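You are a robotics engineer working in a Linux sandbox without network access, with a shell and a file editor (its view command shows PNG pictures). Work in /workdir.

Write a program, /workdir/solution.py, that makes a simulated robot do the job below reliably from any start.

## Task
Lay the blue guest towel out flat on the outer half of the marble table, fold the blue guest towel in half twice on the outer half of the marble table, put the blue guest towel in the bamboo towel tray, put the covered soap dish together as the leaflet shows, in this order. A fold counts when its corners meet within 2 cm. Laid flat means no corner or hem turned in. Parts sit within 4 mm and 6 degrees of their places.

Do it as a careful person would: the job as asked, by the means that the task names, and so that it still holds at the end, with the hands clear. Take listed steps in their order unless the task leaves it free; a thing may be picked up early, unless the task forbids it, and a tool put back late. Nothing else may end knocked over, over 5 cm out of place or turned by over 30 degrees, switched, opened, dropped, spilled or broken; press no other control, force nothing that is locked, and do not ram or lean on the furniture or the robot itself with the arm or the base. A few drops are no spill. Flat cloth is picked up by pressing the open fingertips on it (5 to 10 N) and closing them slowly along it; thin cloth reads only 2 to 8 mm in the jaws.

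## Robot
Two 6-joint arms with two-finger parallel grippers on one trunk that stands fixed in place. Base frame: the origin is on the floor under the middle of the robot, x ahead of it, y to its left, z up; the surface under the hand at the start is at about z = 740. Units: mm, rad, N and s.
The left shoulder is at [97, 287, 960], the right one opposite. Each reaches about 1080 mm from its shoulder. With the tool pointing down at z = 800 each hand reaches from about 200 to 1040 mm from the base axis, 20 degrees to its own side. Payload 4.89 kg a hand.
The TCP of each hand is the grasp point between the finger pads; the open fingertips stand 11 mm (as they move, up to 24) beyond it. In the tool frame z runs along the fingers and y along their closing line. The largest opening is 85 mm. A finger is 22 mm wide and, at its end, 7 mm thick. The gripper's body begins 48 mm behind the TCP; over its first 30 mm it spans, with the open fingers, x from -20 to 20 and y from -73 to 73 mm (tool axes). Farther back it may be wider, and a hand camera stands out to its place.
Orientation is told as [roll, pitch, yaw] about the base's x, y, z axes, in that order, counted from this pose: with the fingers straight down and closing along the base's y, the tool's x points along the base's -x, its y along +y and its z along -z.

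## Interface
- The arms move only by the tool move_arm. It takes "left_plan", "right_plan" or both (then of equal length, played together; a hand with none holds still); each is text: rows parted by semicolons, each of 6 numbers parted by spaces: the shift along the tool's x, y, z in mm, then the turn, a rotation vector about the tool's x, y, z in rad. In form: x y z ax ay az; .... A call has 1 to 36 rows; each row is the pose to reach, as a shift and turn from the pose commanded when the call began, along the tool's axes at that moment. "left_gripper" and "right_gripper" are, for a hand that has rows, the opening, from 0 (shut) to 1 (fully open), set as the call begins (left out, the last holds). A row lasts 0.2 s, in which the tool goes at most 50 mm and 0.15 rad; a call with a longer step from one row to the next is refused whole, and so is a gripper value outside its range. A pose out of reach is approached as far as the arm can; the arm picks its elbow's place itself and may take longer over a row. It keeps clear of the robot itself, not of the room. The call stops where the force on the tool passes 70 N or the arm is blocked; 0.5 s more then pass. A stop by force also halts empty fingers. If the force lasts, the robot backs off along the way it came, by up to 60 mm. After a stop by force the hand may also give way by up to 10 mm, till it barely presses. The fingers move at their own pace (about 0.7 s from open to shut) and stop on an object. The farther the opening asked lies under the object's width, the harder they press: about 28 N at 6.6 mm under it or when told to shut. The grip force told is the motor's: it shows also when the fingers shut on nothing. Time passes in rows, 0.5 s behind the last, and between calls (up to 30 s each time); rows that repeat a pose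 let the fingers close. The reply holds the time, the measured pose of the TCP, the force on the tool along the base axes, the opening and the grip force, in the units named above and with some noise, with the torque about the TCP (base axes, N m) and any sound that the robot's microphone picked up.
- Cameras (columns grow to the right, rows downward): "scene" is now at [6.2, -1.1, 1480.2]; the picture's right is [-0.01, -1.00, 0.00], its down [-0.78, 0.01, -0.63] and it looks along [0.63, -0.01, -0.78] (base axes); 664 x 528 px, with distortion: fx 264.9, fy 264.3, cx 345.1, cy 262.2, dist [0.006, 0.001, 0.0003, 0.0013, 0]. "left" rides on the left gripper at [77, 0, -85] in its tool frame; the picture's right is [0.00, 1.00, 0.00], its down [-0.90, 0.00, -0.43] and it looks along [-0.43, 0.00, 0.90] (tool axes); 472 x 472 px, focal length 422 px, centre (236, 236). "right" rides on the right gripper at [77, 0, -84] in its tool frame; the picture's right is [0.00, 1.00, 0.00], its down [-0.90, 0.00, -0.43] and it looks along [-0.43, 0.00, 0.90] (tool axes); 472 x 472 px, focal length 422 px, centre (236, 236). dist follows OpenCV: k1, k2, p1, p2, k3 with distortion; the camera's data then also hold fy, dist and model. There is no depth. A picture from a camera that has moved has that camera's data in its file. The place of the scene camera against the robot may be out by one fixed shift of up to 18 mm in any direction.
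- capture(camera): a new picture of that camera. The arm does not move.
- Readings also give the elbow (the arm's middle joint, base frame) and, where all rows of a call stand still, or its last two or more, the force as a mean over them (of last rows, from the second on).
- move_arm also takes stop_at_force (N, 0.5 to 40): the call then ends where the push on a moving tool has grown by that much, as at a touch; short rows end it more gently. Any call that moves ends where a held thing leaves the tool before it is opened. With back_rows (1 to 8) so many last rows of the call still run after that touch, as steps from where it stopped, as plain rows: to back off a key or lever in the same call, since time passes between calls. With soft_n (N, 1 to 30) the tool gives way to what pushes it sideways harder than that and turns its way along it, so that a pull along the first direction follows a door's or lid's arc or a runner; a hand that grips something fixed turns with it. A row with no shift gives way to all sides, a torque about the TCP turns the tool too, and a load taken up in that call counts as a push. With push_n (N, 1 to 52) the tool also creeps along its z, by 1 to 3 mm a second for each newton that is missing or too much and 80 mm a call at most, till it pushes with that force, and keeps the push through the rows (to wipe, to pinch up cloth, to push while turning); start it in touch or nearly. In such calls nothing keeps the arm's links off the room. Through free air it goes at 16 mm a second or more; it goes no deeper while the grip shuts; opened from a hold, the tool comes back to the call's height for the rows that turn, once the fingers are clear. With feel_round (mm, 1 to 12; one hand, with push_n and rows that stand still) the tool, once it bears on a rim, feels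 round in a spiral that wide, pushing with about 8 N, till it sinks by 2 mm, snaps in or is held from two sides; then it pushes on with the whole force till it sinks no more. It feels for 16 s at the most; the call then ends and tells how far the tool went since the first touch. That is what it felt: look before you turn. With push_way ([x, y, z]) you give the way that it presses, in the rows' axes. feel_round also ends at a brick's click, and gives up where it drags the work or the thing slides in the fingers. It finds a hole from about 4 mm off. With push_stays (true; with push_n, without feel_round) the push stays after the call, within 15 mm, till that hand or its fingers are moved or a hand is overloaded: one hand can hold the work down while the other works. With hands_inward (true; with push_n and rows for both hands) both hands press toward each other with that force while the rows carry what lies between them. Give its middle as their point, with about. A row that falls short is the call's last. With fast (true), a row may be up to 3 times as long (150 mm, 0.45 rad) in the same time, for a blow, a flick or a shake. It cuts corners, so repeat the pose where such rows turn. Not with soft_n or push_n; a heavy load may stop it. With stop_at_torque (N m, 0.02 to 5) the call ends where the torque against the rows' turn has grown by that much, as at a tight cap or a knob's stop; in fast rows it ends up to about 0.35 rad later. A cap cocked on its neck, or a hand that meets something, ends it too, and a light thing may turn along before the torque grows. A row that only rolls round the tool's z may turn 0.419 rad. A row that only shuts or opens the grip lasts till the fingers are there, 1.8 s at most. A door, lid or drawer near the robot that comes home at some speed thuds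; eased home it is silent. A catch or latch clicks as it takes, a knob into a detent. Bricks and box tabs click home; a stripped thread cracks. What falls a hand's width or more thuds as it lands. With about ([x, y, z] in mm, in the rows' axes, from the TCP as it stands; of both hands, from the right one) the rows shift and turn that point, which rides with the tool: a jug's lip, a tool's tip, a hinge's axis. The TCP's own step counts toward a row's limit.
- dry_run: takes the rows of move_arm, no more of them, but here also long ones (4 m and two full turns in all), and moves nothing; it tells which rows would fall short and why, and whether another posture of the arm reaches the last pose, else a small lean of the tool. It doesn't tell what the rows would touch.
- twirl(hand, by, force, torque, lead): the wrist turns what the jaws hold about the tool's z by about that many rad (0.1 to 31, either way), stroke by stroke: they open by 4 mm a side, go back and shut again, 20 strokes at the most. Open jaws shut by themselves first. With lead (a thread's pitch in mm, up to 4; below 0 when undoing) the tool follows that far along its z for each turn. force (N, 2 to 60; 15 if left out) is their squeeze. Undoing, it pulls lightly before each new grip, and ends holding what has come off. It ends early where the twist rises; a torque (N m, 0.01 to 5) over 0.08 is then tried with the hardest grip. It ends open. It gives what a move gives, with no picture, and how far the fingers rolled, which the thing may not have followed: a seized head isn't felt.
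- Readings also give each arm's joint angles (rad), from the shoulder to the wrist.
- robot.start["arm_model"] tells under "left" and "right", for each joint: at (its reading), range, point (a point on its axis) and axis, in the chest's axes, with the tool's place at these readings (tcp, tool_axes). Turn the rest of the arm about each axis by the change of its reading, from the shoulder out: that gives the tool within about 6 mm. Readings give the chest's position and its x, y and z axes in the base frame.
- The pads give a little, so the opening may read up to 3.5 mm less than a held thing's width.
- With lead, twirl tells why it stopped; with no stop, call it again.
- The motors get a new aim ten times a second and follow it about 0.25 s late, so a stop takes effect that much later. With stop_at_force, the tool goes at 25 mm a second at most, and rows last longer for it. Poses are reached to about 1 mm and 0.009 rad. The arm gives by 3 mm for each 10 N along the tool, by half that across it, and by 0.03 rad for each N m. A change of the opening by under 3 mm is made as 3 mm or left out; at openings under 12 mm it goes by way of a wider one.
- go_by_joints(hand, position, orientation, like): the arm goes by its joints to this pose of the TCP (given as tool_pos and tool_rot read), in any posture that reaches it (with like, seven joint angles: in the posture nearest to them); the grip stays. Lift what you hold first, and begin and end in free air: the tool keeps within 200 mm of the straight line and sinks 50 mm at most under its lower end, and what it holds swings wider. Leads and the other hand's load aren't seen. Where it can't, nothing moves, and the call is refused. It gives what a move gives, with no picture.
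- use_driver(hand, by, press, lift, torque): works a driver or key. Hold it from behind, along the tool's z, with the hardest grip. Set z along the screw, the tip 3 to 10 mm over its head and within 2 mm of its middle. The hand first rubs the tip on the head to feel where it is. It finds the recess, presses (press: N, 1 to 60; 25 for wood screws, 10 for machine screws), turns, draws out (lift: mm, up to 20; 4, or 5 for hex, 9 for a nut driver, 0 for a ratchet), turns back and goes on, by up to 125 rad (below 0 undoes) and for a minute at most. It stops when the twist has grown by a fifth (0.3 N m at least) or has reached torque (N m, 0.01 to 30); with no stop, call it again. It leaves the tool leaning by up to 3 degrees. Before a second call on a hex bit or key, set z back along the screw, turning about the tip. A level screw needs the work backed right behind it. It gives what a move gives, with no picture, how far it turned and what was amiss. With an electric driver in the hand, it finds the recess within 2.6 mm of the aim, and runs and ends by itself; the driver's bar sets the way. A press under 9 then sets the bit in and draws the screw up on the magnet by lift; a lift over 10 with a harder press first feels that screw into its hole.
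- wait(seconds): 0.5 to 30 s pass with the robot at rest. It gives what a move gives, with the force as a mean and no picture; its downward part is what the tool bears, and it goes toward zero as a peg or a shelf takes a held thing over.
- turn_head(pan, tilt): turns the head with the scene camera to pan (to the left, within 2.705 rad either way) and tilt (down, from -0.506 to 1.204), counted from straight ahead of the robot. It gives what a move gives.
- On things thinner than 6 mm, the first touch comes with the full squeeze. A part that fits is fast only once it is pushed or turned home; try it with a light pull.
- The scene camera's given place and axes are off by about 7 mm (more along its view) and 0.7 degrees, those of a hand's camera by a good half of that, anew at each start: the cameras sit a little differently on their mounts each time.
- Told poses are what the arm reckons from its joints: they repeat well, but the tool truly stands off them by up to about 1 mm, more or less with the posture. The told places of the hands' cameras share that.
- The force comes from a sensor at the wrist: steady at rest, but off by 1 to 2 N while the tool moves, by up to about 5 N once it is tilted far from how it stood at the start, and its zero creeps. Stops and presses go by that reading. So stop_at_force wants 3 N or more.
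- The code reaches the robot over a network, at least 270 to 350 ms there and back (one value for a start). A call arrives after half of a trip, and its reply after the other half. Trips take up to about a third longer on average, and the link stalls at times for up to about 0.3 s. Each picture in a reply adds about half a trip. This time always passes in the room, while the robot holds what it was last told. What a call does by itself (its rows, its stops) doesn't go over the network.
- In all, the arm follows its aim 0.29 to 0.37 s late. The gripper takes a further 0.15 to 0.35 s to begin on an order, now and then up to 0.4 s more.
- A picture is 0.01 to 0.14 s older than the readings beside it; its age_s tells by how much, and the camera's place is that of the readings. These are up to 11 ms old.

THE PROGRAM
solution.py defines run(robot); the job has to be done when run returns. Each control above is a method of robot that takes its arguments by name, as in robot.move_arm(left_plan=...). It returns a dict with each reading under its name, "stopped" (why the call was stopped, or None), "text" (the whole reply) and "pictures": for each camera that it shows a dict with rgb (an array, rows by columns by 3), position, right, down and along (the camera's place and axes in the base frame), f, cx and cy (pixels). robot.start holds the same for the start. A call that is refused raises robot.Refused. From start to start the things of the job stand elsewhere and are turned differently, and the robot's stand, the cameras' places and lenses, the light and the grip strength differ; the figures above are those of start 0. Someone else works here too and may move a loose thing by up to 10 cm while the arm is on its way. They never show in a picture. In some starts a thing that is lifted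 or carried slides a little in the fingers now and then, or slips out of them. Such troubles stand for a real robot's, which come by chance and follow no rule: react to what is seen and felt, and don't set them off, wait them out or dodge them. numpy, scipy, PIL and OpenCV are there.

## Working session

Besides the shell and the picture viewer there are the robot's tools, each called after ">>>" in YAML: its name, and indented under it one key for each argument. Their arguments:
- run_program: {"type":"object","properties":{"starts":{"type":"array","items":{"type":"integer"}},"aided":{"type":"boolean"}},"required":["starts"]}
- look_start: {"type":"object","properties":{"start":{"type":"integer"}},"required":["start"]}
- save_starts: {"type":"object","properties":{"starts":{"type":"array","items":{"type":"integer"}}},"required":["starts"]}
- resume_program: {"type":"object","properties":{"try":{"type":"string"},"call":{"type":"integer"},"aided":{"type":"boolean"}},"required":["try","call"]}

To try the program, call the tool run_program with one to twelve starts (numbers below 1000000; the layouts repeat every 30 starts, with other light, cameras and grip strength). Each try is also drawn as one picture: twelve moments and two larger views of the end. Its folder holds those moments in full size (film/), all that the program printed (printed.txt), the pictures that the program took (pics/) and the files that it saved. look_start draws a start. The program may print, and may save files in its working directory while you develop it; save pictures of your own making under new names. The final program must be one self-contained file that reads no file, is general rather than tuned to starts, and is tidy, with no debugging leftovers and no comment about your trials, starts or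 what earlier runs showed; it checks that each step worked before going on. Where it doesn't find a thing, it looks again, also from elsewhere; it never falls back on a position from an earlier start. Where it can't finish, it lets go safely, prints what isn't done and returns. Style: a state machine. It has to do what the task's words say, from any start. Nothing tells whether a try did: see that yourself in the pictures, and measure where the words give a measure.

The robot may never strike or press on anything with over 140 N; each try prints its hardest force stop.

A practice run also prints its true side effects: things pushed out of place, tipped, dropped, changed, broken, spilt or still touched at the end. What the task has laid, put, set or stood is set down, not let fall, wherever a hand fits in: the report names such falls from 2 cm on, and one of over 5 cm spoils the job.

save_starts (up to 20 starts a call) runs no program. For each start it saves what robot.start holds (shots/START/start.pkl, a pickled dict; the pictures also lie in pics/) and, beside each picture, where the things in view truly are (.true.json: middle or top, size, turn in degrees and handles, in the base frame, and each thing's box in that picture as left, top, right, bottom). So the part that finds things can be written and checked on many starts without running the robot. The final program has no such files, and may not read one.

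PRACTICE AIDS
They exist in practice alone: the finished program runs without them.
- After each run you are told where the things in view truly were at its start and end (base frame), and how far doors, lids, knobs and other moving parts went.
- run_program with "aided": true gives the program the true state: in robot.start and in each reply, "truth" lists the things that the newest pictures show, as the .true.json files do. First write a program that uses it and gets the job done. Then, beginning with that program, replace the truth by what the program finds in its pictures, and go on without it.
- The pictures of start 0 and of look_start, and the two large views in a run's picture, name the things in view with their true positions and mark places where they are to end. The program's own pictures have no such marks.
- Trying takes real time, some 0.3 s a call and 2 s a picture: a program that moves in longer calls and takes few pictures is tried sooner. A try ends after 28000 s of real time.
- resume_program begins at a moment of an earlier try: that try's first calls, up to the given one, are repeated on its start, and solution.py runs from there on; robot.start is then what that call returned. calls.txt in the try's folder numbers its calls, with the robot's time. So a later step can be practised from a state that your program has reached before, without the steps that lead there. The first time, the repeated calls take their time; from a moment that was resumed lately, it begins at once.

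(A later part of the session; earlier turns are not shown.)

```bash
cd /workdir && sed -n 1,450p src/f_job.py
```

```text
# ---------------------------------------------------------------- the job

STEPS = ('lay the towel out flat', 'fold the towel in half', 'fold the towel in half again',
         'put the towel in the tray', 'put the soap dish together')

OUTLOOKS = ((400, 120), (520, 120), (340, -30), (460, 270))
ROOM = 570.0                # free length of table that laying the towel out takes
EDGE_MARGIN = 22.0          # between the table's front edge and the towel
LIGHT_PINCHES = ((34.0, 4.0), (26.0, 3.0), (40.0, 6.0))     # openings and forces for taking one layer only

# A fold's flap is pinched bite from its hem and inset from its side, and laid down at height. Each hand ends off
# its mark by (short, outward), so that the inner layers, which go round the tighter bend, end level with the outer.
Fold = namedtuple('Fold', 'length opening bite inset held height swing off')
FIRST_FOLD = Fold(length=TOWEL_WIDTH, opening=44.0, bite=36.0, inset=18.0, held=(16.0, 50.0), height=16.0,
                  swing=0.0, off={'left': (4.0, -9.0), 'right': (0.0, 14.0)})
SECOND_FOLD = Fold(length=TOWEL_LENGTH, opening=60.0, bite=50.0, inset=55.0, held=(51.0, 51.0), height=29.0,
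                   swing=0.4, off={'left': (1.0, -4.0), 'right': (1.0, -4.0)})
Flap = namedtuple('Flap', 'corner target outward')

OVERHANG = 35.0             # of the folded towel's corners over the table's edge, for a finger to get under them
CLAMP_YAW = 0.06            # keeps the gripper's body off that edge
CLAMP_BITE = 32.0
CLAMP_LEANS = (0.85, 0.75)

Part = namedtuple('Part', 'name shape seat closing width depth hover')
PARTS = (
    Part('drain grid', GRID, level((0, 0, 8)), 1, 56.0, 10.0, 26.0),
    Part('first soap', SOAP, level((23.5, 0, 30), np.pi / 2), 0, 46.0, 16.0, 25.0),
    Part('second soap', SOAP, level((-23.5, 0, 30), np.pi / 2), 0, 46.0, 16.0, 25.0),
    Part('cover', COVER, level((0, 0, 6)), 0, 22.0, 16.0, 62.0),
)
IN_FINGERS = {              # how far a held part may have slid and turned, along and about its own axes
    GRID: (5, 0.3, 3, 0.02, 0.08, 0.01),
    SOAP: (0.3, 5, 3, 0.02, 0.02, 0.01),
    COVER: (1, 5, 3, 0.08, 0.02, 0.06),
}


def grasp_on(part, pose, back=np.zeros(3)):
    """The left tool's pose for holding a part that lies in this pose, or for standing back from that."""
    axes = pose.axes @ downward(0.0 if part.closing else np.pi / 2)
    return reaching('left', to_base(pose, UP * (part.shape.size[2] - part.depth)) + back, axes, part.width)


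def turned_for(part, pose, yaw):
    """Of the part's two equal poses, half a turn apart, the one held with the tool's yaw nearer to yaw."""
    if -grasp_on(part, pose).axes[:, 0] @ turn(yaw * UP)[:, 0] >= 0:
        return pose
    return compose(pose, level(np.zeros(3), np.pi))


def sits(shape, pose, seat, tolerance):
    offset = shape.middle(pose) - shape.middle(seat)
    yaw = wrap(heading(pose.axes[:, 0]) - heading(seat.axes[:, 0]), np.pi)
    return distance(offset[:2], 0) < tolerance and abs(offset[2]) < 4 and abs(yaw) < 0.07 and tilt_of(pose) < 0.1


def clamping(tips, angle):
    """Poses that bring the lower finger along the table's edge under overhanging cloth, and close on it there."""
    axes = downward(-CLAMP_YAW, 0, angle)
    forward = unit(at(axes[:, 2], 0))
    stations = ((-55, 70, OPEN), (-55, -19, OPEN), (0, -30, OPEN), (0, -10, 48), (0, 5, 14))
    return [Pose(tips + along * forward + height * UP - axes @ (0, -opening / 2, fingertip(opening)), axes)
            for along, height, opening in stations]


def rank_pairs(cloth, tips, by_span):
    """Pairs of tips, ordered by how likely they are two free corners on one edge, or by their span."""
    pairs = []
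    for index, one in enumerate(tips):
        for other in tips[:index]:
            left, right = sorted((one, other), key=lambda tip: -tip.place @ (0.6, 1, 0))
            span = at(left.place - right.place, 0)
            length, aside = distance(span, 0), (left.place - cloth.middle) @ np.cross(unit(span), UP)
            cost = left.clutter + right.clutter + 0.0003 * (left.place[0] + right.place[0])
            cost += 0.2 * (abs(aside) < 35) + 0.2 * (aside < 0 and length > TOWEL_WIDTH + 25)
            cost += 0.4 * (length > TOWEL_LENGTH + 25) - 0.3 * cloth.hem_between(left.place, right.place)
            if length > 170:
                pairs.append((cost - by_span * length / 100, {'left': left, 'right': right}))
    return [pair for _, pair in sorted(pairs, key=lambda entry: entry[0])]


class Hold:
    """How the hands hold two corners of the towel, from picking them up to laying them down."""

    def __init__(self, tips, middle):
        self.tips = tips
        self.span = at(tips['left'].place - tips['right'].place, 0)
        self.side = np.sign(np.cross(self.span, tips['left'].place - middle)[2]) or 1.0
        self.long_edge = distance(self.span, 0) > TOWEL_WIDTH + 25
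        self.finger = {hand: -np.sign(self.inward(hand)[1]) for hand in HANDS}
        self.grasps = {hand: reaching(hand, at(tip.place + 16 * tip.inward, TABLE_Z + 9),
                                      self.facing(hand, tip.inward), 52) for hand, tip in tips.items()}

    def way(self):
        """The direction in which the towel is laid down."""
        return -self.side * AHEAD if self.long_edge else self.side * LEFT

    def across(self):
        return LEFT if self.long_edge else AHEAD

    def inward(self, hand):
        return unit(-self.way() - SIDE[hand] * self.across())

    def facing(self, hand, inward):
        return downward(heading(self.finger[hand] * inward) + np.pi / 2)

    def axes(self):
        return {hand: self.facing(hand, self.inward(hand)) for hand in HANDS}

    def hanging(self, centre, direction, half):
        return {hand: reaching(hand, centre + SIDE[hand] * half * direction, axes)
                for hand, axes in self.axes().items()}


class Job:
    """The state machine. Each state is a method that returns the next one."""

    def __init__(self, robot):
        self.arms = Arms(robot)
        self.done = 0
        self.tries = {}
        self.front = self.middle_y = self.limit = None
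        self.tray = self.tray_home = self.board = self.dish = self.origin = self.held = None
        self.view = self.cloth = self.hold = self.ends = self.places = None
        self.tried, self.layings, self.in_line = [], 0, False
        self.loose = {}
        self.seated = 0
        self.resume = self.survey

    def run(self):
        state = self.survey
        try:
            while state:
                try:
                    state = state()
                except Interrupted as stop:
                    print('Interrupted:', stop)
                    state = self.recover
        except Trouble as trouble:
            print('Giving up:', trouble)
            self.leave()
        for step in STEPS[self.done:]:
            print('Not done:', step)

    def attempt(self, what, limit):
        """Count one more attempt at something. Returns how many went before it."""
        before = self.tries.get(what, 0)
        if before >= limit:
            raise Trouble('could not ' + what)
        self.tries[what] = before + 1
        return before

    # ------------------------------------------------------------ finding things

    def overlook(self, places):
        """Pictures of the whole depth of the table's outer half, for each hand from above its y."""
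        return self.arms.look_from({hand: Pose(np.array([self.front + 85, y, 1250]), downward())
                                    for hand, y in places.items()})

    def search(self, name, hand, y, find):
        for shift in (0, 110, -60, 220):
            found = find(self.overlook({hand: y + SIDE[hand] * shift}))
            if found:
                return found
        raise Trouble('cannot find the ' + name)

    def search_tray(self, y):
        self.tray = self.search('tray', 'right', y, lambda views: find_tray(views, self.front))

    def survey(self):
        x, y = OUTLOOKS[self.attempt('find the table and the towel', len(OUTLOOKS))]
        views = self.arms.look_from({hand: Pose(np.array([x, y + 210 * SIDE[hand], 1250.0]), downward())
                                     for hand in HANDS})
        self.front = find_front_edge(views)
        if self.front is None:
            return self.survey
        self.cloth = find_cloth(views, (self.front + 200, y), TABLE_Z + 20, (380, 900), 2.0)
        return self.find_surroundings if self.cloth else self.survey

    def find_surroundings(self):
        y = self.cloth.middle[1]
        views = self.overlook({'left': y + 320, 'right': y - 300})
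        self.tray = find_tray(views[1:], self.front)
        if not self.tray:
            self.search_tray(y - 300)
        self.tray_home = self.tray
        self.board = find_board(views[:1], self.front)
        if not self.board:
            self.board = self.search('soap board', 'left', y + 320, lambda more: find_board(more, self.front))
            views = self.overlook({'left': self.board.place[1]})
        things = [(BOARD, self.board)] + [(shape, pose) for shape in (SOAP, GRID)
                                          for pose in spot(shape, views[0], self.front, self.board)
                                          if pose.place[0] < self.front + 380]
        self.limit = min(to_base(pose, shape.vertices)[:, 1].min() for shape, pose in things)
        self.middle_y = self.limit - 45 - TOWEL_LENGTH / 2
        return self.make_room

    # ------------------------------------------------------------ the tray

    def sight_tray(self):
        self.arms.rise(['right'], 900)
        view, = self.arms.look_from({'right': viewpoint('right', self.tray.place - 40 * LEFT, 400, downward())})
        tray, share = TRAY.fit([view], self.tray, STANDING, (10, 5, 2))
        if share > 0.55:
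            self.tray = tray
        else:
            self.search_tray(self.tray.place[1])

    def slide_tray(self, goal):
        """Take the tray by its right wall and slide it to the goal. Returns whether it was found to be there."""
        arms = self.arms
        self.sight_tray()
        if distance(self.tray.place, goal.place) < 12:
            return True
        wall = Pose(np.array([3 - TRAY.size[0] / 2, 0, 38]), downward(-np.pi / 2))
        grasp = compose(self.tray, wall)
        arms.move(Leg({'right': shifted(grasp, 60 * UP)}), Leg({'right': grasp}, 25), grip={'right': 30})
        arms.stay(['right'], opening=0)
        if 3 < arms.opening('right') < 12:
            arms.move(Leg({'right': compose(goal, wall)}, 25))
            self.tray = goal
        arms.release(['right'], 30)
        return False

    def make_room(self):
        """Slide the tray aside for the time that the towel needs the table."""
        self.resume = self.make_room
        self.attempt('slide the tray aside', 5)
        excess = to_base(self.tray_home, TRAY.vertices)[:, 1].max() - (self.limit - ROOM)
        goal = shifted(self.tray_home, -max(excess, 0) * LEFT)
        return self.inspect_towel if self.slide_tray(goal) else self.make_room

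    def return_tray(self):
        self.resume = self.return_tray
        self.attempt('slide the tray back', 5)
        return self.find_dish if self.slide_tray(self.tray_home) else self.return_tray

    # ------------------------------------------------------------ laying the towel out

    def look_at_towel(self, middle):
        poses = {}
        for hand, side in SIDE.items():
            target = np.array([middle[0], side * max(side * middle[1] + 55, -220), TABLE_Z])
            poses[hand] = viewpoint(hand, target, 540, downward(0, 0.12, -0.2 * side))
        self.arms.rise(HANDS, 880)
        farther = max(HANDS, key=lambda hand: -SIDE[hand] * (self.arms.aim[hand].place[1] - middle[1]))
        if abs(self.arms.aim['left'].place[1] - self.arms.aim['right'].place[1]) < 220:
            self.arms.move(Leg({farther: poses[farther]}), grip={farther: OPEN})
        return self.arms.look_from(poses)

    def find_towel(self):
        """Look for the towel on the table and in the tray. Returns the closest pair of pictures."""
        for shift in (0, -330, 120):
            middle = np.array([self.front + 175, self.middle_y + shift, TABLE_Z])
            views = self.look_at_towel(middle)
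            self.cloth = find_cloth(views, middle, TABLE_Z + LAYER)
            if self.cloth:
                break
        else:
            raise Trouble('cannot find the towel')
        if not self.cloth.whole:
            views += self.look_at_towel(self.cloth.middle)
            self.cloth = find_cloth(views, self.cloth.middle, TABLE_Z + LAYER) or self.cloth
        return views[-2:]

    def over_tray(self, points, margin=0.0):
        return (abs(to_own(self.tray, points)[..., :2]) < TRAY.size[:2] / 2 + margin).all(-1)

    def room_to_pinch(self, points):
        """Which points lie over the bare table, clear of its edge, the tray and the soap things."""
        return (points[..., 0] > self.front + 8) & (points[..., 1] < self.limit - 35) & ~self.over_tray(points, 40)

    def distrust(self, tip):
        """The tip, rated worse if it was held last or has been tried in vain."""
        count = sum(distance(tip.place[:2], place[:2]) < 70 for place in self.tried)
        return tip._replace(clutter=tip.clutter + 0.15 * count)

    def inspect_towel(self):
        self.resume, self.done = self.inspect_towel, 0
        self.attempt('lay the towel out flat', 40)
        views = self.find_towel()
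        cloth = self.cloth
        if cloth.lies_flat() and cloth.outline[:, 0].min() > self.front and cloth.lengthwise()[1] > 0.9:
            self.done, self.layings, self.in_line = 1, 0, False
            return self.fold_lengthwise
        if self.layings > 4 or cloth.lies_folded() and not self.in_line:
            return self.shake_out
        tips = [self.distrust(tip) for tip in find_tips(views, cloth.middle)
                if self.room_to_pinch(tip.place + 16 * tip.inward)]
        for pair in rank_pairs(cloth, tips, self.in_line)[:4]:
            self.hold = Hold(pair, cloth.middle)
            above = {hand: shifted(pose, 140 * UP) for hand, pose in self.hold.grasps.items()}
            if self.arms.can_do(Leg(above), Leg(self.hold.grasps)):
                return self.take_corners
        return self.shake_out

    def take_corners(self):
        """Look closely whether the two corners still lie there, and pinch them."""
        self.layings += 1
        grasps, tips = self.hold.grasps, self.hold.tips
        views = self.arms.look_from({hand: shifted(pose, 140 * UP) for hand, pose in grasps.items()})
        for hand, view in zip(grasps, views):
            near = find_cloth([view], tips[hand].place, tips[hand].place[2], (300, 300))
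            if not near or not near.ends_near(tips[hand]):
                self.tried += [tips[hand].place] * 2
                return self.inspect_towel
        self.tried += [tip.place for tip in tips.values()]
        return self.lay_out if self.arms.pinch(grasps, 52) else self.inspect_towel

    def half_span(self):
        return distance(self.arms.fingertips('left'), self.arms.fingertips('right')) / 2

    def pull_taut(self, direction, widest):
        """Move the hands apart, by no more than to this half span. Returns whether the cloth came taut."""
        more = widest - self.half_span()
        apart = {hand: shifted(self.arms.aim[hand], SIDE[hand] * more * direction) for hand in HANDS}
        return more > 0 and self.arms.feel(Leg(apart, 5), 3)

    def lay_out(self):
        """Lift the two corners, stretch the edge between them, and lay the towel down with a drag.

        The stretch tells which edge it is. A diagonal is laid down too, as that brings out the other corners.
        """
        arms, hold = self.arms, self.hold
        centre, direction = np.array([self.front + 115, self.middle_y + 30, TABLE_Z + 410]), unit(hold.span)

        def swing(half):
            angle = wrap(heading(hold.across()) - heading(direction))
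            return [Leg(hold.hanging(centre, turn(part * UP) @ direction, half))
                    for part in np.linspace(0, angle, 2 + int(abs(angle) // 1.2))[1:]]

        half = min(self.half_span(), 190 if hold.long_edge else 112)
        arms.move(Leg({hand: shifted(arms.aim[hand], 80 * UP) for hand in HANDS}, 30),
                  Leg(hold.hanging(centre, direction, half), 40))
        hold.long_edge = not self.pull_taut(direction, 152)
        if hold.long_edge:
            arms.move(*swing(self.half_span()))
            self.pull_taut(LEFT, 235)
        self.note('half', self.half_span(), [arms.opening(hand) for hand in HANDS])
        half, way = self.half_span() - 2, hold.way()
        if not (108 < half < 142 or half > 186):
            arms.release([max(HANDS, key=lambda hand: hold.tips[hand].clutter)], 45)
        if not all(arms.holds(hand) for hand in HANDS):
            return self.lay_in_line
        diagonal = half > 215
        if hold.long_edge:
            half = half if diagonal else min(half, 205)
            x, length, run = (265, 275, 50) if way[0] > 0 else (35, 275, 25)
            end = np.array([self.front + EDGE_MARGIN + x, self.middle_y - 15 * diagonal, 0])
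        else:
            y, length, run = 69 if way[1] > 0 else 503, 425, 60
            end = np.array([self.front + EDGE_MARGIN + TOWEL_WIDTH / 2 - 6, self.limit - y, 0])
        ends = {hand: end + SIDE[hand] * half * hold.across() for hand in HANDS}
        legs = dragging(ends, hold.axes(), way, length, run, TABLE_Z, 9, 36)
        arms.move(*(legs[1:] if hold.long_edge else swing(half)[:-1] + legs))
        self.tried, self.in_line = [] if diagonal else list(ends.values()), False
        arms.release(HANDS, 45)
        return self.inspect_towel

    def shake_out(self):
        """Pinch no more than the top layer near a tip, so that the folds fall open when the towel is lifted."""
        self.attempt('bring out the corners of the towel', 14)
        arms, cloth = self.arms, self.cloth
        points = cloth.chart.points[cloth.depth > min(26, 0.7 * cloth.depth.max())]
        points = points[self.room_to_pinch(points - 25 * AHEAD) | self.over_tray(points, -50)]
        if not len(points):
            raise Trouble('cannot get hold of the towel')
        tip = min(map(self.distrust, cloth.tips()), key=lambda tip: tip.clutter + tip.place @ (0.002, 0.001, 0),
                  default=Tip(cloth.middle, LEFT, 0))
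        point = points[np.linalg.norm(points - tip.place, axis=1).argmin()]
        self.tried.append(tip.place)
        hand, idle = HANDS if point[1] > 0 else HANDS[::-1]
        self.park(idle)
        above = reaching(hand, at(point, TABLE_Z + 60), downward(), LIGHT_PINCHES[0][0])
        arms.move(Leg({hand: shifted(above, 100 * UP)}), Leg({hand: above}), grip={hand: LIGHT_PINCHES[0][0]})
        for opening, force in LIGHT_PINCHES:
            arms.stay([hand], opening=opening)
            arms.feel(Leg({hand: reaching(hand, at(point, TABLE_Z), downward(), opening)}, 5), 3)
            arms.stay([hand], 2, opening=0, push_n=force)
            self.note('pinched', point, opening, force, arms.opening(hand))
            if arms.holds(hand) and arms.opening(hand) < 6:
                return self.lay_in_line
            arms.release([hand], opening, 25)
        return self.inspect_towel

    def lay_in_line(self):
        """Let the towel hang from one hand and lay it down at full length. Its trailing tip is then a corner."""
        arms = self.arms
        hand, idle = HANDS if arms.holds('left') else HANDS[::-1]
        if not arms.holds(hand):
            return self.inspect_towel
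        if arms.holds(idle):
            arms.release([idle], 45)
        arms.move(Leg({hand: reaching(hand, at(arms.fingertips(hand), TABLE_Z + 500), arms.aim[hand].axes)}, 40))
        self.park(idle)
        line = np.array([150, 450 * SIDE[hand], 0])
        start = np.array([self.front + 115, self.middle_y - 15 - 240 * SIDE[hand], 0])
        stations = ((0, 540, 45), (0.06, 505, 15), (0.16, 470, 15), (0.97, 35, 36), (1, 18, 12))
        arms.move(*[Leg({hand: reaching(hand, at(start + share * line, TABLE_Z + height), downward())}, step)
                    for share, height, step in stations])
        self.tried, self.layings, self.in_line = [start + line] * 2, 0, True
        arms.release([hand], 45)
        return self.inspect_towel

    # ------------------------------------------------------------ folding

    def look_at_ends(self, places, along, away, z):
        """Each hand looks closely at its end of the towel. Returns what each sees of it."""
        views = self.arms.look_from({hand: viewpoint(hand, at(places[hand], z) - 40 * SIDE[hand] * along, away,
                                                     downward(heading(-SIDE[hand] * along))) for hand in HANDS})
        return {hand: find_cloth([view], places[hand], z, (420, 320), 1.0) for hand, view in zip(HANDS, views)}

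    def sight_target(self, hand, flap, way, z):
        """From the hand that holds a flap: the corner that it is to meet, and how far the fold is from that."""
        cloth = find_cloth([self.arms.look(hand)], flap.target - 100 * way, z, (480, 480), 1.0)
        corner, flaw = cloth.corner(way, flap.outward, flap.target) if cloth else (None, np.inf)
        if flaw > 25 or distance(corner[:2], flap.target[:2]) > 35:
            return None, None
        border = cloth.outline[abs((corner - cloth.outline) @ flap.outward - 10) < 25]
        return corner, ((corner - border) @ way).max()

    def fold_over(self, fold, way, flaps, z):
        """Take the towel by the corners of one hem and lay them on the corners across the fold.

        How much cloth the fingers have taken in shows on the way, from where the fold forms.
        """
        arms = self.arms
        axes = {hand: closing_along(way, heading(-flap.outward)) for hand, flap in flaps.items()}
        grips = {hand: at(flap.corner + (fold.bite - fold.opening / 2) * way - fold.inset * flap.outward, z + 2)
                 for hand, flap in flaps.items()}
        poses = {hand: reaching(hand, grips[hand], axes[hand], fold.opening) for hand in flaps}
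        arms.move(Leg({hand: shifted(pose, 120 * UP) for hand, pose in poses.items()}),
                  grip={hand: fold.opening for hand in flaps})
        if not arms.pinch(poses, fold.opening):
            return False
        held = {hand: np.mean(fold.held) for hand in flaps}
        flaps = {hand: flap._replace(target=grips[hand] + (fold.length - held[hand]) * way + flap.outward * (
            (flap.target - grips[hand]) @ flap.outward)) for hand, flap in flaps.items()}

        def stations(*rows):
            legs = []
            for ahead, height, tilt, swing, step in rows:
                poses = {}
                for hand, flap in flaps.items():
                    free, (short, aside) = fold.length / 2 - held[hand], fold.off[hand]
                    end = flap.target - (held[hand] + short) * way + (aside - fold.inset) * flap.outward
                    place = at(grips[hand] + (end - grips[hand]) * ahead / 2, TABLE_Z + max(height * free, fold.height))
```

```bash
cd /workdir && sed -n 450,900p src/f_job.py
```

```text
                    place = at(grips[hand] + (end - grips[hand]) * ahead / 2, TABLE_Z + max(height * free, fold.height))
                    swung = turn(swing * fold.swing * np.cross(way, flap.outward)) @ axes[hand]
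                    poses[hand] = reaching(hand, place, lean(swung, -way, tilt))
                legs.append(Leg(poses, step))
            return legs

        arms.move(*stations((0.1, 0.25, 0, 0.3, 12), (0.45, 0.6, 0, 1, 24), (0.95, 0.9, 0.1, 1, 24),
                            (1.35, 0.83, 0.22, 0.8, 20)), hold=1)
        for hand, flap in flaps.items():
            corner, reach = self.sight_target(hand, flap, way, z)
            if reach:
                tips = arms.fingertips(hand)
                hanging = np.hypot((tips - corner) @ way + reach, tips[2] - TABLE_Z)
                held[hand] = float(np.clip(fold.length - reach - hanging, *fold.held))
                flaps[hand] = flap._replace(target=corner)
            self.note(hand, 'S0', corner, reach, reach and fold.length - reach - hanging, held[hand])
        arms.move(*stations((1.48, 0.78, 0.2, 0.7, 18), (1.72, 0.56, 0.15, 0.6, 18)), hold=1)
        for hand, flap in flaps.items():
            corner, reach = self.sight_target(hand, flap, way, z)
            if reach:
                flaps[hand] = flap._replace(target=corner)
            self.note(hand, 'S1', corner, reach)
        arms.move(*stations((1.9, 0.32, 0, 0.4, 14), (2.0, 0, 0, 0, 8)))
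        self.note('end', [arms.fingertips(hand) for hand in flaps])
        arms.stay(flaps, opening=50)
        arms.move(*[Leg({hand: shifted(arms.aim[hand], ahead * way + up * UP) for hand in flaps}, 15)
                    for ahead, up in ((6, 12), (50, 22), (55, 50))])
        return True

    def note(self, *words):
        pass

    def fold_lengthwise(self):
        """Fold the far hem onto the near one."""
        along, z = self.cloth.lengthwise(), TABLE_Z + LAYER
        way = np.cross(UP, along)
        places = {hand: self.cloth.box.place + SIDE[hand] * along * self.cloth.length / 2 for hand in HANDS}
        flaps = {}
        for hand, cloth in self.look_at_ends(places, along, 390, z).items():
            outward = SIDE[hand] * along
            found = [cloth.corner(side, outward, places[hand] + side * TOWEL_WIDTH / 2)
                     for side in (-way, way) if cloth]
            if not found or max(flaw for _, flaw in found) > 20:
                return self.inspect_towel
            flaps[hand] = Flap(found[0][0], found[1][0], outward)
        self.note('corners', [flap[:2] for flap in flaps.values()])
        if not self.fold_over(FIRST_FOLD, way, flaps, z):
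            return self.inspect_towel
        self.places = {hand: flap.target - 95 * way for hand, flap in flaps.items()}
        return self.check_strip

    def check_strip(self):
        """Halves that miss each other make the strip wider than half the towel.

        Where one end flares more than the other, the second fold is to go by the crease rather than by the corner.
        """
        along, z = unit(self.places['left'] - self.places['right']), TABLE_Z + 1.5 * LAYER
        outward = np.cross(UP, along)
        self.ends, flare = {}, 0.0
        for hand, cloth in self.look_at_ends(self.places, along, 290, z).items():
            end = cloth and cloth.end(SIDE[hand] * along)
            if not end:
                return self.inspect_towel
            corner, flaw = cloth.corner(outward, SIDE[hand] * along, end.middle + outward * end.width / 2)
            self.note(hand, 'strip', corner, flaw, end.width)
            if flaw > 30 or not 135 < end.width < 155 or cloth.shows_inner_hem():
                return self.inspect_towel
            self.ends[hand] = corner
            flare += SIDE[hand] * ((corner - end.middle) @ outward + end.width / 2)
        self.ends['left'] = self.ends['left'] - 0.75 * flare * outward
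        self.note('striplength', distance(*self.ends.values()), float(flare))
        if distance(*self.ends.values()) > TOWEL_LENGTH + 18:
            return self.inspect_towel
        self.done = 2
        return self.fold_across

    def fold_across(self):
        """Fold the strip's left end onto its right one."""
        self.attempt('fold the towel in half again', 8)
        way = unit(self.ends['right'] - self.ends['left'])
        flap = Flap(self.ends['left'], self.ends['right'], np.cross(way, UP))
        hand, idle = HANDS if self.ends['left'][1] + self.ends['right'][1] > 0 else HANDS[::-1]
        self.park(idle)
        if not self.fold_over(SECOND_FOLD, way, {hand: flap}, TABLE_Z + 1.5 * LAYER):
            return self.check_strip
        if hand == 'left':
            self.park(hand)
        self.look_at_stack(flap.target - 112 * way - 75 * flap.outward, TABLE_Z)
        return self.check_stack

    def look_at_stack(self, middle, floor, pitch=0.2):
        for away in (340, 480):
            self.view, = self.arms.look_from({'right': viewpoint('right', at(middle, floor), away, downward(0, pitch))})
            self.cloth = find_cloth([self.view], middle, floor + 2 * LAYER, (500, 560), 1.0)
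            if self.cloth and self.cloth.whole:
                break
            middle = self.cloth.middle if self.cloth else middle

    def find_stack(self):
        self.find_towel()
        self.park('left')
        self.look_at_stack(self.cloth.middle, TRAY_FLOOR if self.over_tray(self.cloth.middle) else TABLE_Z)
        return self.check_stack

    def stack_is_neat(self):
        """Corners that miss each other make the folded towel longer or wider than half of it, or show a hem."""
        cloth = self.cloth
        allowance = 0.7 * self.tries['fold the towel in half again'] + (self.done == 3)
        return bool(cloth and cloth.whole and -15 < cloth.length - TOWEL_LENGTH / 2 < 9 + allowance
                    and -10 < cloth.width - TOWEL_WIDTH / 2 < 5.5 + allowance and not cloth.shows_inner_hem())

    def check_stack(self):
        if not self.stack_is_neat():
            return self.inspect_towel
        self.resume, self.done = self.find_stack, 3
        if self.over_tray(self.cloth.outline, 5).all():
            self.done = 4
            return self.return_tray
        if self.over_tray(self.cloth.outline).any():
            return self.inspect_towel
        self.sight_tray()
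        return self.slide_to_edge

    def open_corner(self):
        """The corner of the folded towel where its own four corners lie."""
        along = self.cloth.lengthwise()
        outward = np.cross(UP, along)
        guess = self.cloth.box.place + outward * self.cloth.width / 2 - along * self.cloth.length / 2
        corner, flaw = self.cloth.corner(outward, -along, guess)
        return corner if flaw < 30 else guess

    def slide_stack(self, pivot, goal, yaw):
        """Press on the folded towel and slide it so that the pivot comes to the goal, turning it by yaw."""
        arms, middle = self.arms, self.cloth.middle
        start = reaching('right', at(middle + 15 * unit(at(goal - pivot, 0)), middle[2] + 14), downward(), OPEN)
        arms.move(Leg({'right': shifted(start, 50 * UP)}), Leg({'right': start}, 25), grip={'right': OPEN})
        arms.press(['right'], 5)
        end = compose(level(at(goal, 0), yaw), shifted(arms.aim['right'], -at(pivot, 0)))
        stop = arms.play(arms.rows([Leg({'right': end}, 12)]), push_n=5)
        if stop:
            raise Interrupted(stop)
        arms.rise(['right'], 840)

    def slide_to_edge(self):
        """Bring the folded towel's corners out over the table's edge, where the right hand has room."""
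        self.attempt('slide the towel to the edge', 10)
        corner = self.open_corner()
        goal = np.array([self.front - OVERHANG, min(self.limit - 255, 60), 0])
        self.slide_stack(corner, goal, np.pi / 2 - heading(self.cloth.lengthwise()))
        self.look_at_stack(goal + (75, 80, 0), TABLE_Z, 0.3)
        if not self.cloth:
            return self.inspect_towel
        self.front = sight_front_edge(self.view, self.front, goal[1] - 100, goal[1] - 25)
        self.note('edge', self.front, self.open_corner())
        return self.stow if abs(self.front - self.open_corner()[0] - OVERHANG) < 7 else self.slide_to_edge

    def stow(self):
        """Clamp the four corners from above and below and lay the towel into the tray with a drag."""
        self.attempt('put the towel in the tray', 4)
        arms = self.arms
        tips = np.array([self.front - 20, self.open_corner()[1] + CLAMP_BITE, TABLE_Z])
        paths = (clamping(tips, angle) for angle in CLAMP_LEANS)
        path = next((path for path in paths
                     if arms.can_do(*[Leg({'right': shifted(pose, -3 * (UP + AHEAD))}, 1000) for pose in path])), None)
        if not path:
            raise Trouble('cannot reach under the towel')
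        self.note('lean', float(np.degrees(tilt_of(Pose(0, -path[0].axes)))))
        above, beside, under, half_shut, shut = ({'right': pose} for pose in path)
        arms.move(Leg(above), grip={'right': OPEN})
        arms.move(Leg(beside, 30), Leg(under, 15))
        arms.move(Leg(half_shut, 6), grip={'right': 48}, hold=1)
        arms.move(Leg(shut, 4), grip={'right': 0}, hold=2)
        if arms.opening('right') < 3:
            arms.move(Leg(under, 10), Leg(beside, 15), Leg(above, 30), grip={'right': OPEN})
            return self.find_stack
        along = self.tray.axes[:, 0] * np.sign(self.tray.axes[1, 0])
        across = np.cross(along, UP)
        end = self.tray.place - (106 - CLAMP_BITE) * along - 50 * across
        laying = downward(heading(across) - CLAMP_YAW)
        legs = dragging({'right': end}, {'right': laying}, turn(-0.4 * UP) @ -along, 235, 35, TRAY_FLOOR, 20, 20)
        leaned = [lean(laying, -laying[:, 1], angle) for angle in (0, 0, 0, 0, 0.2, 0.5, 0.7, 0.7)]
        legs = [Leg({'right': reaching('right', to_base(leg.poses['right'], fingertip(0) * UP), axes)}, leg.step)
                for leg, axes in zip(legs, leaned)]
        arms.move(Leg({'right': shifted(arms.aim['right'], 60 * UP + 10 * AHEAD)}, 18),
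                  Leg({'right': reaching('right', tips + (80, 70, 285), laying)}, 30), legs[0], hold=3)
        arms.move(*legs[1:])
        arms.release(['right'], 40)
        self.look_at_stack(self.tray.place, TRAY_FLOOR)
        return self.check_stack

    # ------------------------------------------------------------ the soap dish

    def spot_parts(self, what):
        """Note roughly where the parts lie. Each further search for the same thing looks from elsewhere."""
        shift = (0, 0, 60, -60)[self.attempt(what, 9) % 4]
        self.arms.rise(['left'], 880)
        view, = self.overlook({'left': self.board.place[1] + shift})
        self.loose = {shape: spot(shape, view, self.front, self.board) for shape in (DISH, GRID, SOAP, COVER)}
        for part in PARTS[1:] if self.dish else ():
            for index, pose in enumerate(self.loose[part.shape]):
                if distance(pose.place[:2], self.dish.place[:2]) < 65:
                    on_dish = view.locate(view.project(pose.place), self.seat_of(part).place[2])
                    self.loose[part.shape][index] = Pose(on_dish, pose.axes)

    def find_dish(self):
        self.resume = self.find_dish
        self.park('right')
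        self.spot_parts('find the soap dish')
        covers = [cover.place for cover in self.loose[COVER][:1]]
        self.loose[DISH].sort(key=lambda pose: any(distance(pose.place, cover) < 60 for cover in covers))
        for guess in self.loose[DISH]:
            poses = [viewpoint('left', guess.place + 15 * AHEAD, 230, downward(0, 0.15, roll)) for roll in (0.25, 0)]
            views = [self.arms.look_from({'left': pose})[0] for pose in poses]
            starts = [level(at(guess.place + step * AHEAD, BOARD_TOP), heading(guess.axes[:, 0]))
                      for step in (0, -7, 7)]
            dish, share = best_fit(DISH.fit(views, start, (10, 10, 1, 0.005, 0.005, 0.1)) for start in starts)
            if share > 0.6:
                self.dish = dish
                if PARTS[self.seated].shape is GRID:
                    return self.fetch_part
                self.seated -= 1
                return self.check_part
        return self.find_dish

    def look_for_part(self):
        self.spot_parts('find the ' + PARTS[self.seated].name)
        return self.fetch_part

    def seat_of(self, part):
        return compose(self.dish, part.seat)

    def examine(self, part, guess):
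        """The part's pose from close pictures, the last from straight over it; None if it is not there."""
        views, pose = [], turned_for(part, guess, 0)

        def look(back):
            upright = level(pose.place, heading(pose.axes[:, 0]))
            views.extend(self.arms.look_from({'left': grasp_on(part, upright, back)}))
            self.hide_seated(views[-1], part.shape)

        for back in ((0, 50, 95), (0, 0, 85)):
            look(back)
            found, share = part.shape.fit(views, pose, LYING, (9, 6, 4, 2, 1.5))
            pose = found if share > 0.45 else pose
        if part.shape is SOAP and share < 0.68:
            look((30, -55, 90))
            pose, share = best_fit([SOAP.fit(views, pose, LYING), fit_any_way_up(SOAP, views, SOAP.middle(pose))])
        if part.shape is SOAP and tilt_of(pose) < 0.13:
            pose = level(SOAP.middle(pose) - SOAP.size * UP / 2, heading(pose.axes[:, 0]))
        return pose if share > 0.45 else None

    def take(self, pose, tool, width, margin):
        """Close the fingers on a part of this width. Returns whether they hold it."""
        arms = self.arms
        self.origin, self.held = tool, compose(inverse(tool), pose)
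        arms.move(Leg({'left': shifted(tool, -35 * tool.axes[:, 2])}, 30), grip={'left': width + margin})
        arms.feel(Leg({'left': tool}, 5), 6)
        if distance(arms.aim['left'].place, tool.place) < 5:
            arms.stay(['left'], opening=width - 10)
            if abs(arms.opening('left') - width) < 4:
                return True
        arms.release(['left'], width + margin)
        return False

    def fetch_part(self):
        self.resume = self.look_for_part
        part = PARTS[self.seated]
        taken = [self.seat_of(other).place for other in PARTS[:self.seated] if other.shape is part.shape]
        guesses = [pose for pose in self.loose[part.shape] if all(distance(pose.place, seat) > 22 for seat in taken)]
        guesses.sort(key=lambda pose: distance(pose.place, self.seat_of(part).place) > 45)
        pose = self.examine(part, guesses[0]) if guesses else None
        if not pose:
            return self.look_for_part
        margin = (12, 12, 7, 16)[self.attempt('seat the ' + part.name, 9) % 4]
        self.loose[part.shape] = guesses[1:]
        if part.shape is SOAP and tilt_of(pose) > 0.45:
            self.lay_soap_flat(pose)
            return self.look_for_part
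        return self.place_part if self.take(pose, grasp_on(part, pose), part.width, margin) else self.look_for_part

    def lay_soap_flat(self, pose):
        """Take a soap that stands on edge or leans, and tip it onto its face on the bare table."""
        axis = np.argmin(abs(pose.axes[2, :2]))
        closing, normal, width = pose.axes[:, axis], pose.axes[:, 2], SOAP.size[axis]
        down = unit(closing * closing[2] - UP)
        closing = closing * np.sign(np.cross(closing, down) @ normal)
        tips = SOAP.middle(pose) + 4 * down
        tool = Pose(tips - fingertip(width) * down, np.c_[np.cross(closing, down), closing, down])
        self.arms.move(Leg({'left': shifted(tool, 100 * UP)}))
        if self.take(pose, tool, width, 12):
            tips, upright = np.array([self.front + 130, self.board.place[1] - 220, TABLE_Z + 13]), downward(-np.pi / 2)
            tipped = reaching('left', tips, lean(upright, -LEFT, min(np.arccos(-normal @ down), 0.95)), width)
            self.carry(SOAP, Pose(tipped.place + 40 * UP, upright))
            self.arms.move(Leg({'left': shifted(tipped, 22 * UP)}))
            self.set_down(tipped)
            self.arms.release(['left'], width + 12)

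    def carry(self, shape, goal):
        """Bring the held part to the tool's goal, no higher than it takes to clear what lies on the way."""
        start = self.arms.aim['left']
        obstacles = [(DISH, self.dish)] + [(part.shape, self.seat_of(part)) for part in PARTS[:self.seated]]
        obstacles += [(other, pose) for other in (GRID, SOAP, COVER) for pose in self.loose[other]]
        path = []
        for share in np.linspace(0, 1, 2 + int(distance(start.place[:2], goal.place[:2]) / 20)):
            tool = between('left', start, goal, share)
            body = to_base(compose(tool, self.held), shape.block)
            floor = max([BOARD_TOP + 12] + [to_base(pose, other.block)[:, 2].max() + 17 for other, pose in obstacles
                                            if overlap(body, to_base(pose, other.block), 28)])
            path.append(shifted(tool, UP * (floor - body[:, 2].min())))
        self.arms.move(*[Leg({'left': pose}, 22) for pose in path + [goal]], hold=1)

    def set_down(self, goal):
        """Lower the held part till it bears. Returns how far above the goal the tool stopped."""
        self.arms.feel(Leg({'left': shifted(goal, -2.0 * UP)}, 2.2), 4)
        return self.arms.tool('left').place[2] - goal.place[2]

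    def put_back(self, part):
        self.carry(part.shape, shifted(self.origin, 18 * UP))
        self.set_down(self.origin)
        self.arms.release(['left'], part.width + 12)

    def place_part(self):
        """Look at the part in the fingers and at the dish under it, then set it down on its seat."""
        arms, part = self.arms, PARTS[self.seated]
        seat = turned_for(part, self.seat_of(part), heading(-arms.aim['left'].axes[:, 0]))
        off_twin = at(seat.place - self.dish.place, 0)
        self.carry(part.shape, shifted(compose(seat, inverse(self.held)), part.hover * UP + off_twin))
        view = arms.look('left')
        starts = [shifted(compose(view.tool, self.held), -slid * UP) for slid in (0, 8)]
        pose, share = best_fit(part.shape.fit([view], start, IN_FINGERS[part.shape]) for start in starts)
        if share > 0.35:
            self.held = compose(inverse(view.tool), pose)
        view.hide(pose, part.shape.vertices * 1.03)
        self.hide_seated(view)
        dish, share = DISH.fit([view], self.dish, (2, 2, 0.1, 0.001, 0.001, 0.01), (4, 2, 1.5))
        if share < 0.55 or distance(dish.place, self.dish.place) > 3:
            self.put_back(part)
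            return self.find_dish
        goal = compose(seat, inverse(self.held))
        low = 9 if part.shape is SOAP else 19
        arms.move(Leg({'left': shifted(goal, part.hover * UP)}, 12), Leg({'left': shifted(goal, low * UP)}, 12))
        gap = self.set_down(goal)
        if gap > 6 and part.shape is not SOAP:
            arms.stay(['left'], 2, push_n=8, feel_round=5)
            gap = arms.tool('left').place[2] - goal.place[2]
        if gap > 8:
            self.put_back(part)
            return self.find_dish
        arms.release(['left'], part.width + 10, 30)
        return self.check_part

    def hide_seated(self, view, shape=None):
        """Leave the seated parts out of a picture, or those of one shape."""
        for part in PARTS[:self.seated]:
            if shape in (None, part.shape):
                view.hide(self.seat_of(part), part.shape.vertices * 1.04)

    def check_part(self):
        """Look whether the part just set down sits in its place, and its twin still does."""
        shape, yaw = PARTS[self.seated].shape, heading(-self.arms.aim['left'].axes[:, 0])
        pose = viewpoint('left', DISH.middle(self.dish), 270 if shape is COVER else 215, downward(yaw))
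        view, = self.arms.look_from({'left': pose})
        found = {index: shape.fit([view], self.seat_of(part), (10, 10, 2, 0.04, 0.04, 0.2))
                 for index, part in enumerate(PARTS[:self.seated + 1]) if part.shape is shape}
        for pose, _ in found.values():
            view.hide(pose, shape.vertices * 1.03)
        self.hide_seated(view)
        dish, share = DISH.fit([view], self.dish, (3, 3, 0.1, 0.001, 0.001, 0.03), (4, 2, 1.5))
        if share < 0.35 and shape is not COVER:
            self.seated += 1
            return self.find_dish
        if share > 0.5 and distance(dish.place, self.dish.place) > 2.5:
            self.dish = dish
        for self.seated, (pose, share) in found.items():
            part = PARTS[self.seated]
            if share < 0.45:
                return self.look_for_part
            tolerance = min(1.9 + 0.3 * self.tries['seat the ' + part.name], 3.2) if shape is SOAP else 3.5
            if not sits(shape, pose, self.seat_of(part), tolerance):
                self.loose[shape].insert(0, pose)
                return self.fetch_part
        self.seated += 1
        if self.seated < len(PARTS):
            return self.fetch_part
        self.done = len(STEPS)
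        return self.finish

    # ------------------------------------------------------------ ending and mishaps

    def parking(self, hand):
        return Pose(np.array([self.front + 70, self.middle_y + 480 * SIDE[hand], 1060]), downward(-0.6 * SIDE[hand]))

    def park(self, hand):
        self.arms.rise([hand], 900)
        self.arms.move(Leg({hand: self.parking(hand)}))

    def let_go(self):
        """Lower whatever the hands hold till it bears, open them and lift them clear."""
        arms = self.arms
        holding = [hand for hand in HANDS if arms.holds(hand)]
        if holding:
            low = {hand: shifted(arms.aim[hand], UP * min(TABLE_Z + 20 - arms.fingertips(hand)[2], 0))
                   for hand in holding}
            if max(arms.opening(hand) for hand in holding) < 15:
                arms.play({hand: path[:36] for hand, path in arms.rows([Leg(low, 30)]).items()})
            else:
                arms.feel(Leg(low, 5), 4)
            arms.release(holding, min(max(arms.opening(hand) for hand in holding) + 25, OPEN))
        arms.rise(HANDS, 900)

    def recover(self):
        """After a stop, lay down whatever is held and go on from a fresh look."""
        stuck = self.attempt('move freely', 12) % 3 == 2
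        on_towel = self.resume in (self.inspect_towel, self.find_stack)
        if on_towel and not stuck and any(self.arms.holds(hand) for hand in HANDS):
            return self.lay_in_line
        self.let_go()
        return self.resume

    def finish(self):
        self.arms.rise(HANDS, 950)

    def leave(self):
        """Let go of everything and bring the tray back to its place."""
        try:
            self.let_go()
            if self.tray_home and distance(self.tray.place, self.tray_home.place) > 12:
                self.slide_tray(self.tray_home)
            self.finish()
        except (Interrupted, Trouble) as stop:
            print('Could not tidy up:', stop)


def run(robot):
    Job(robot).run()
```

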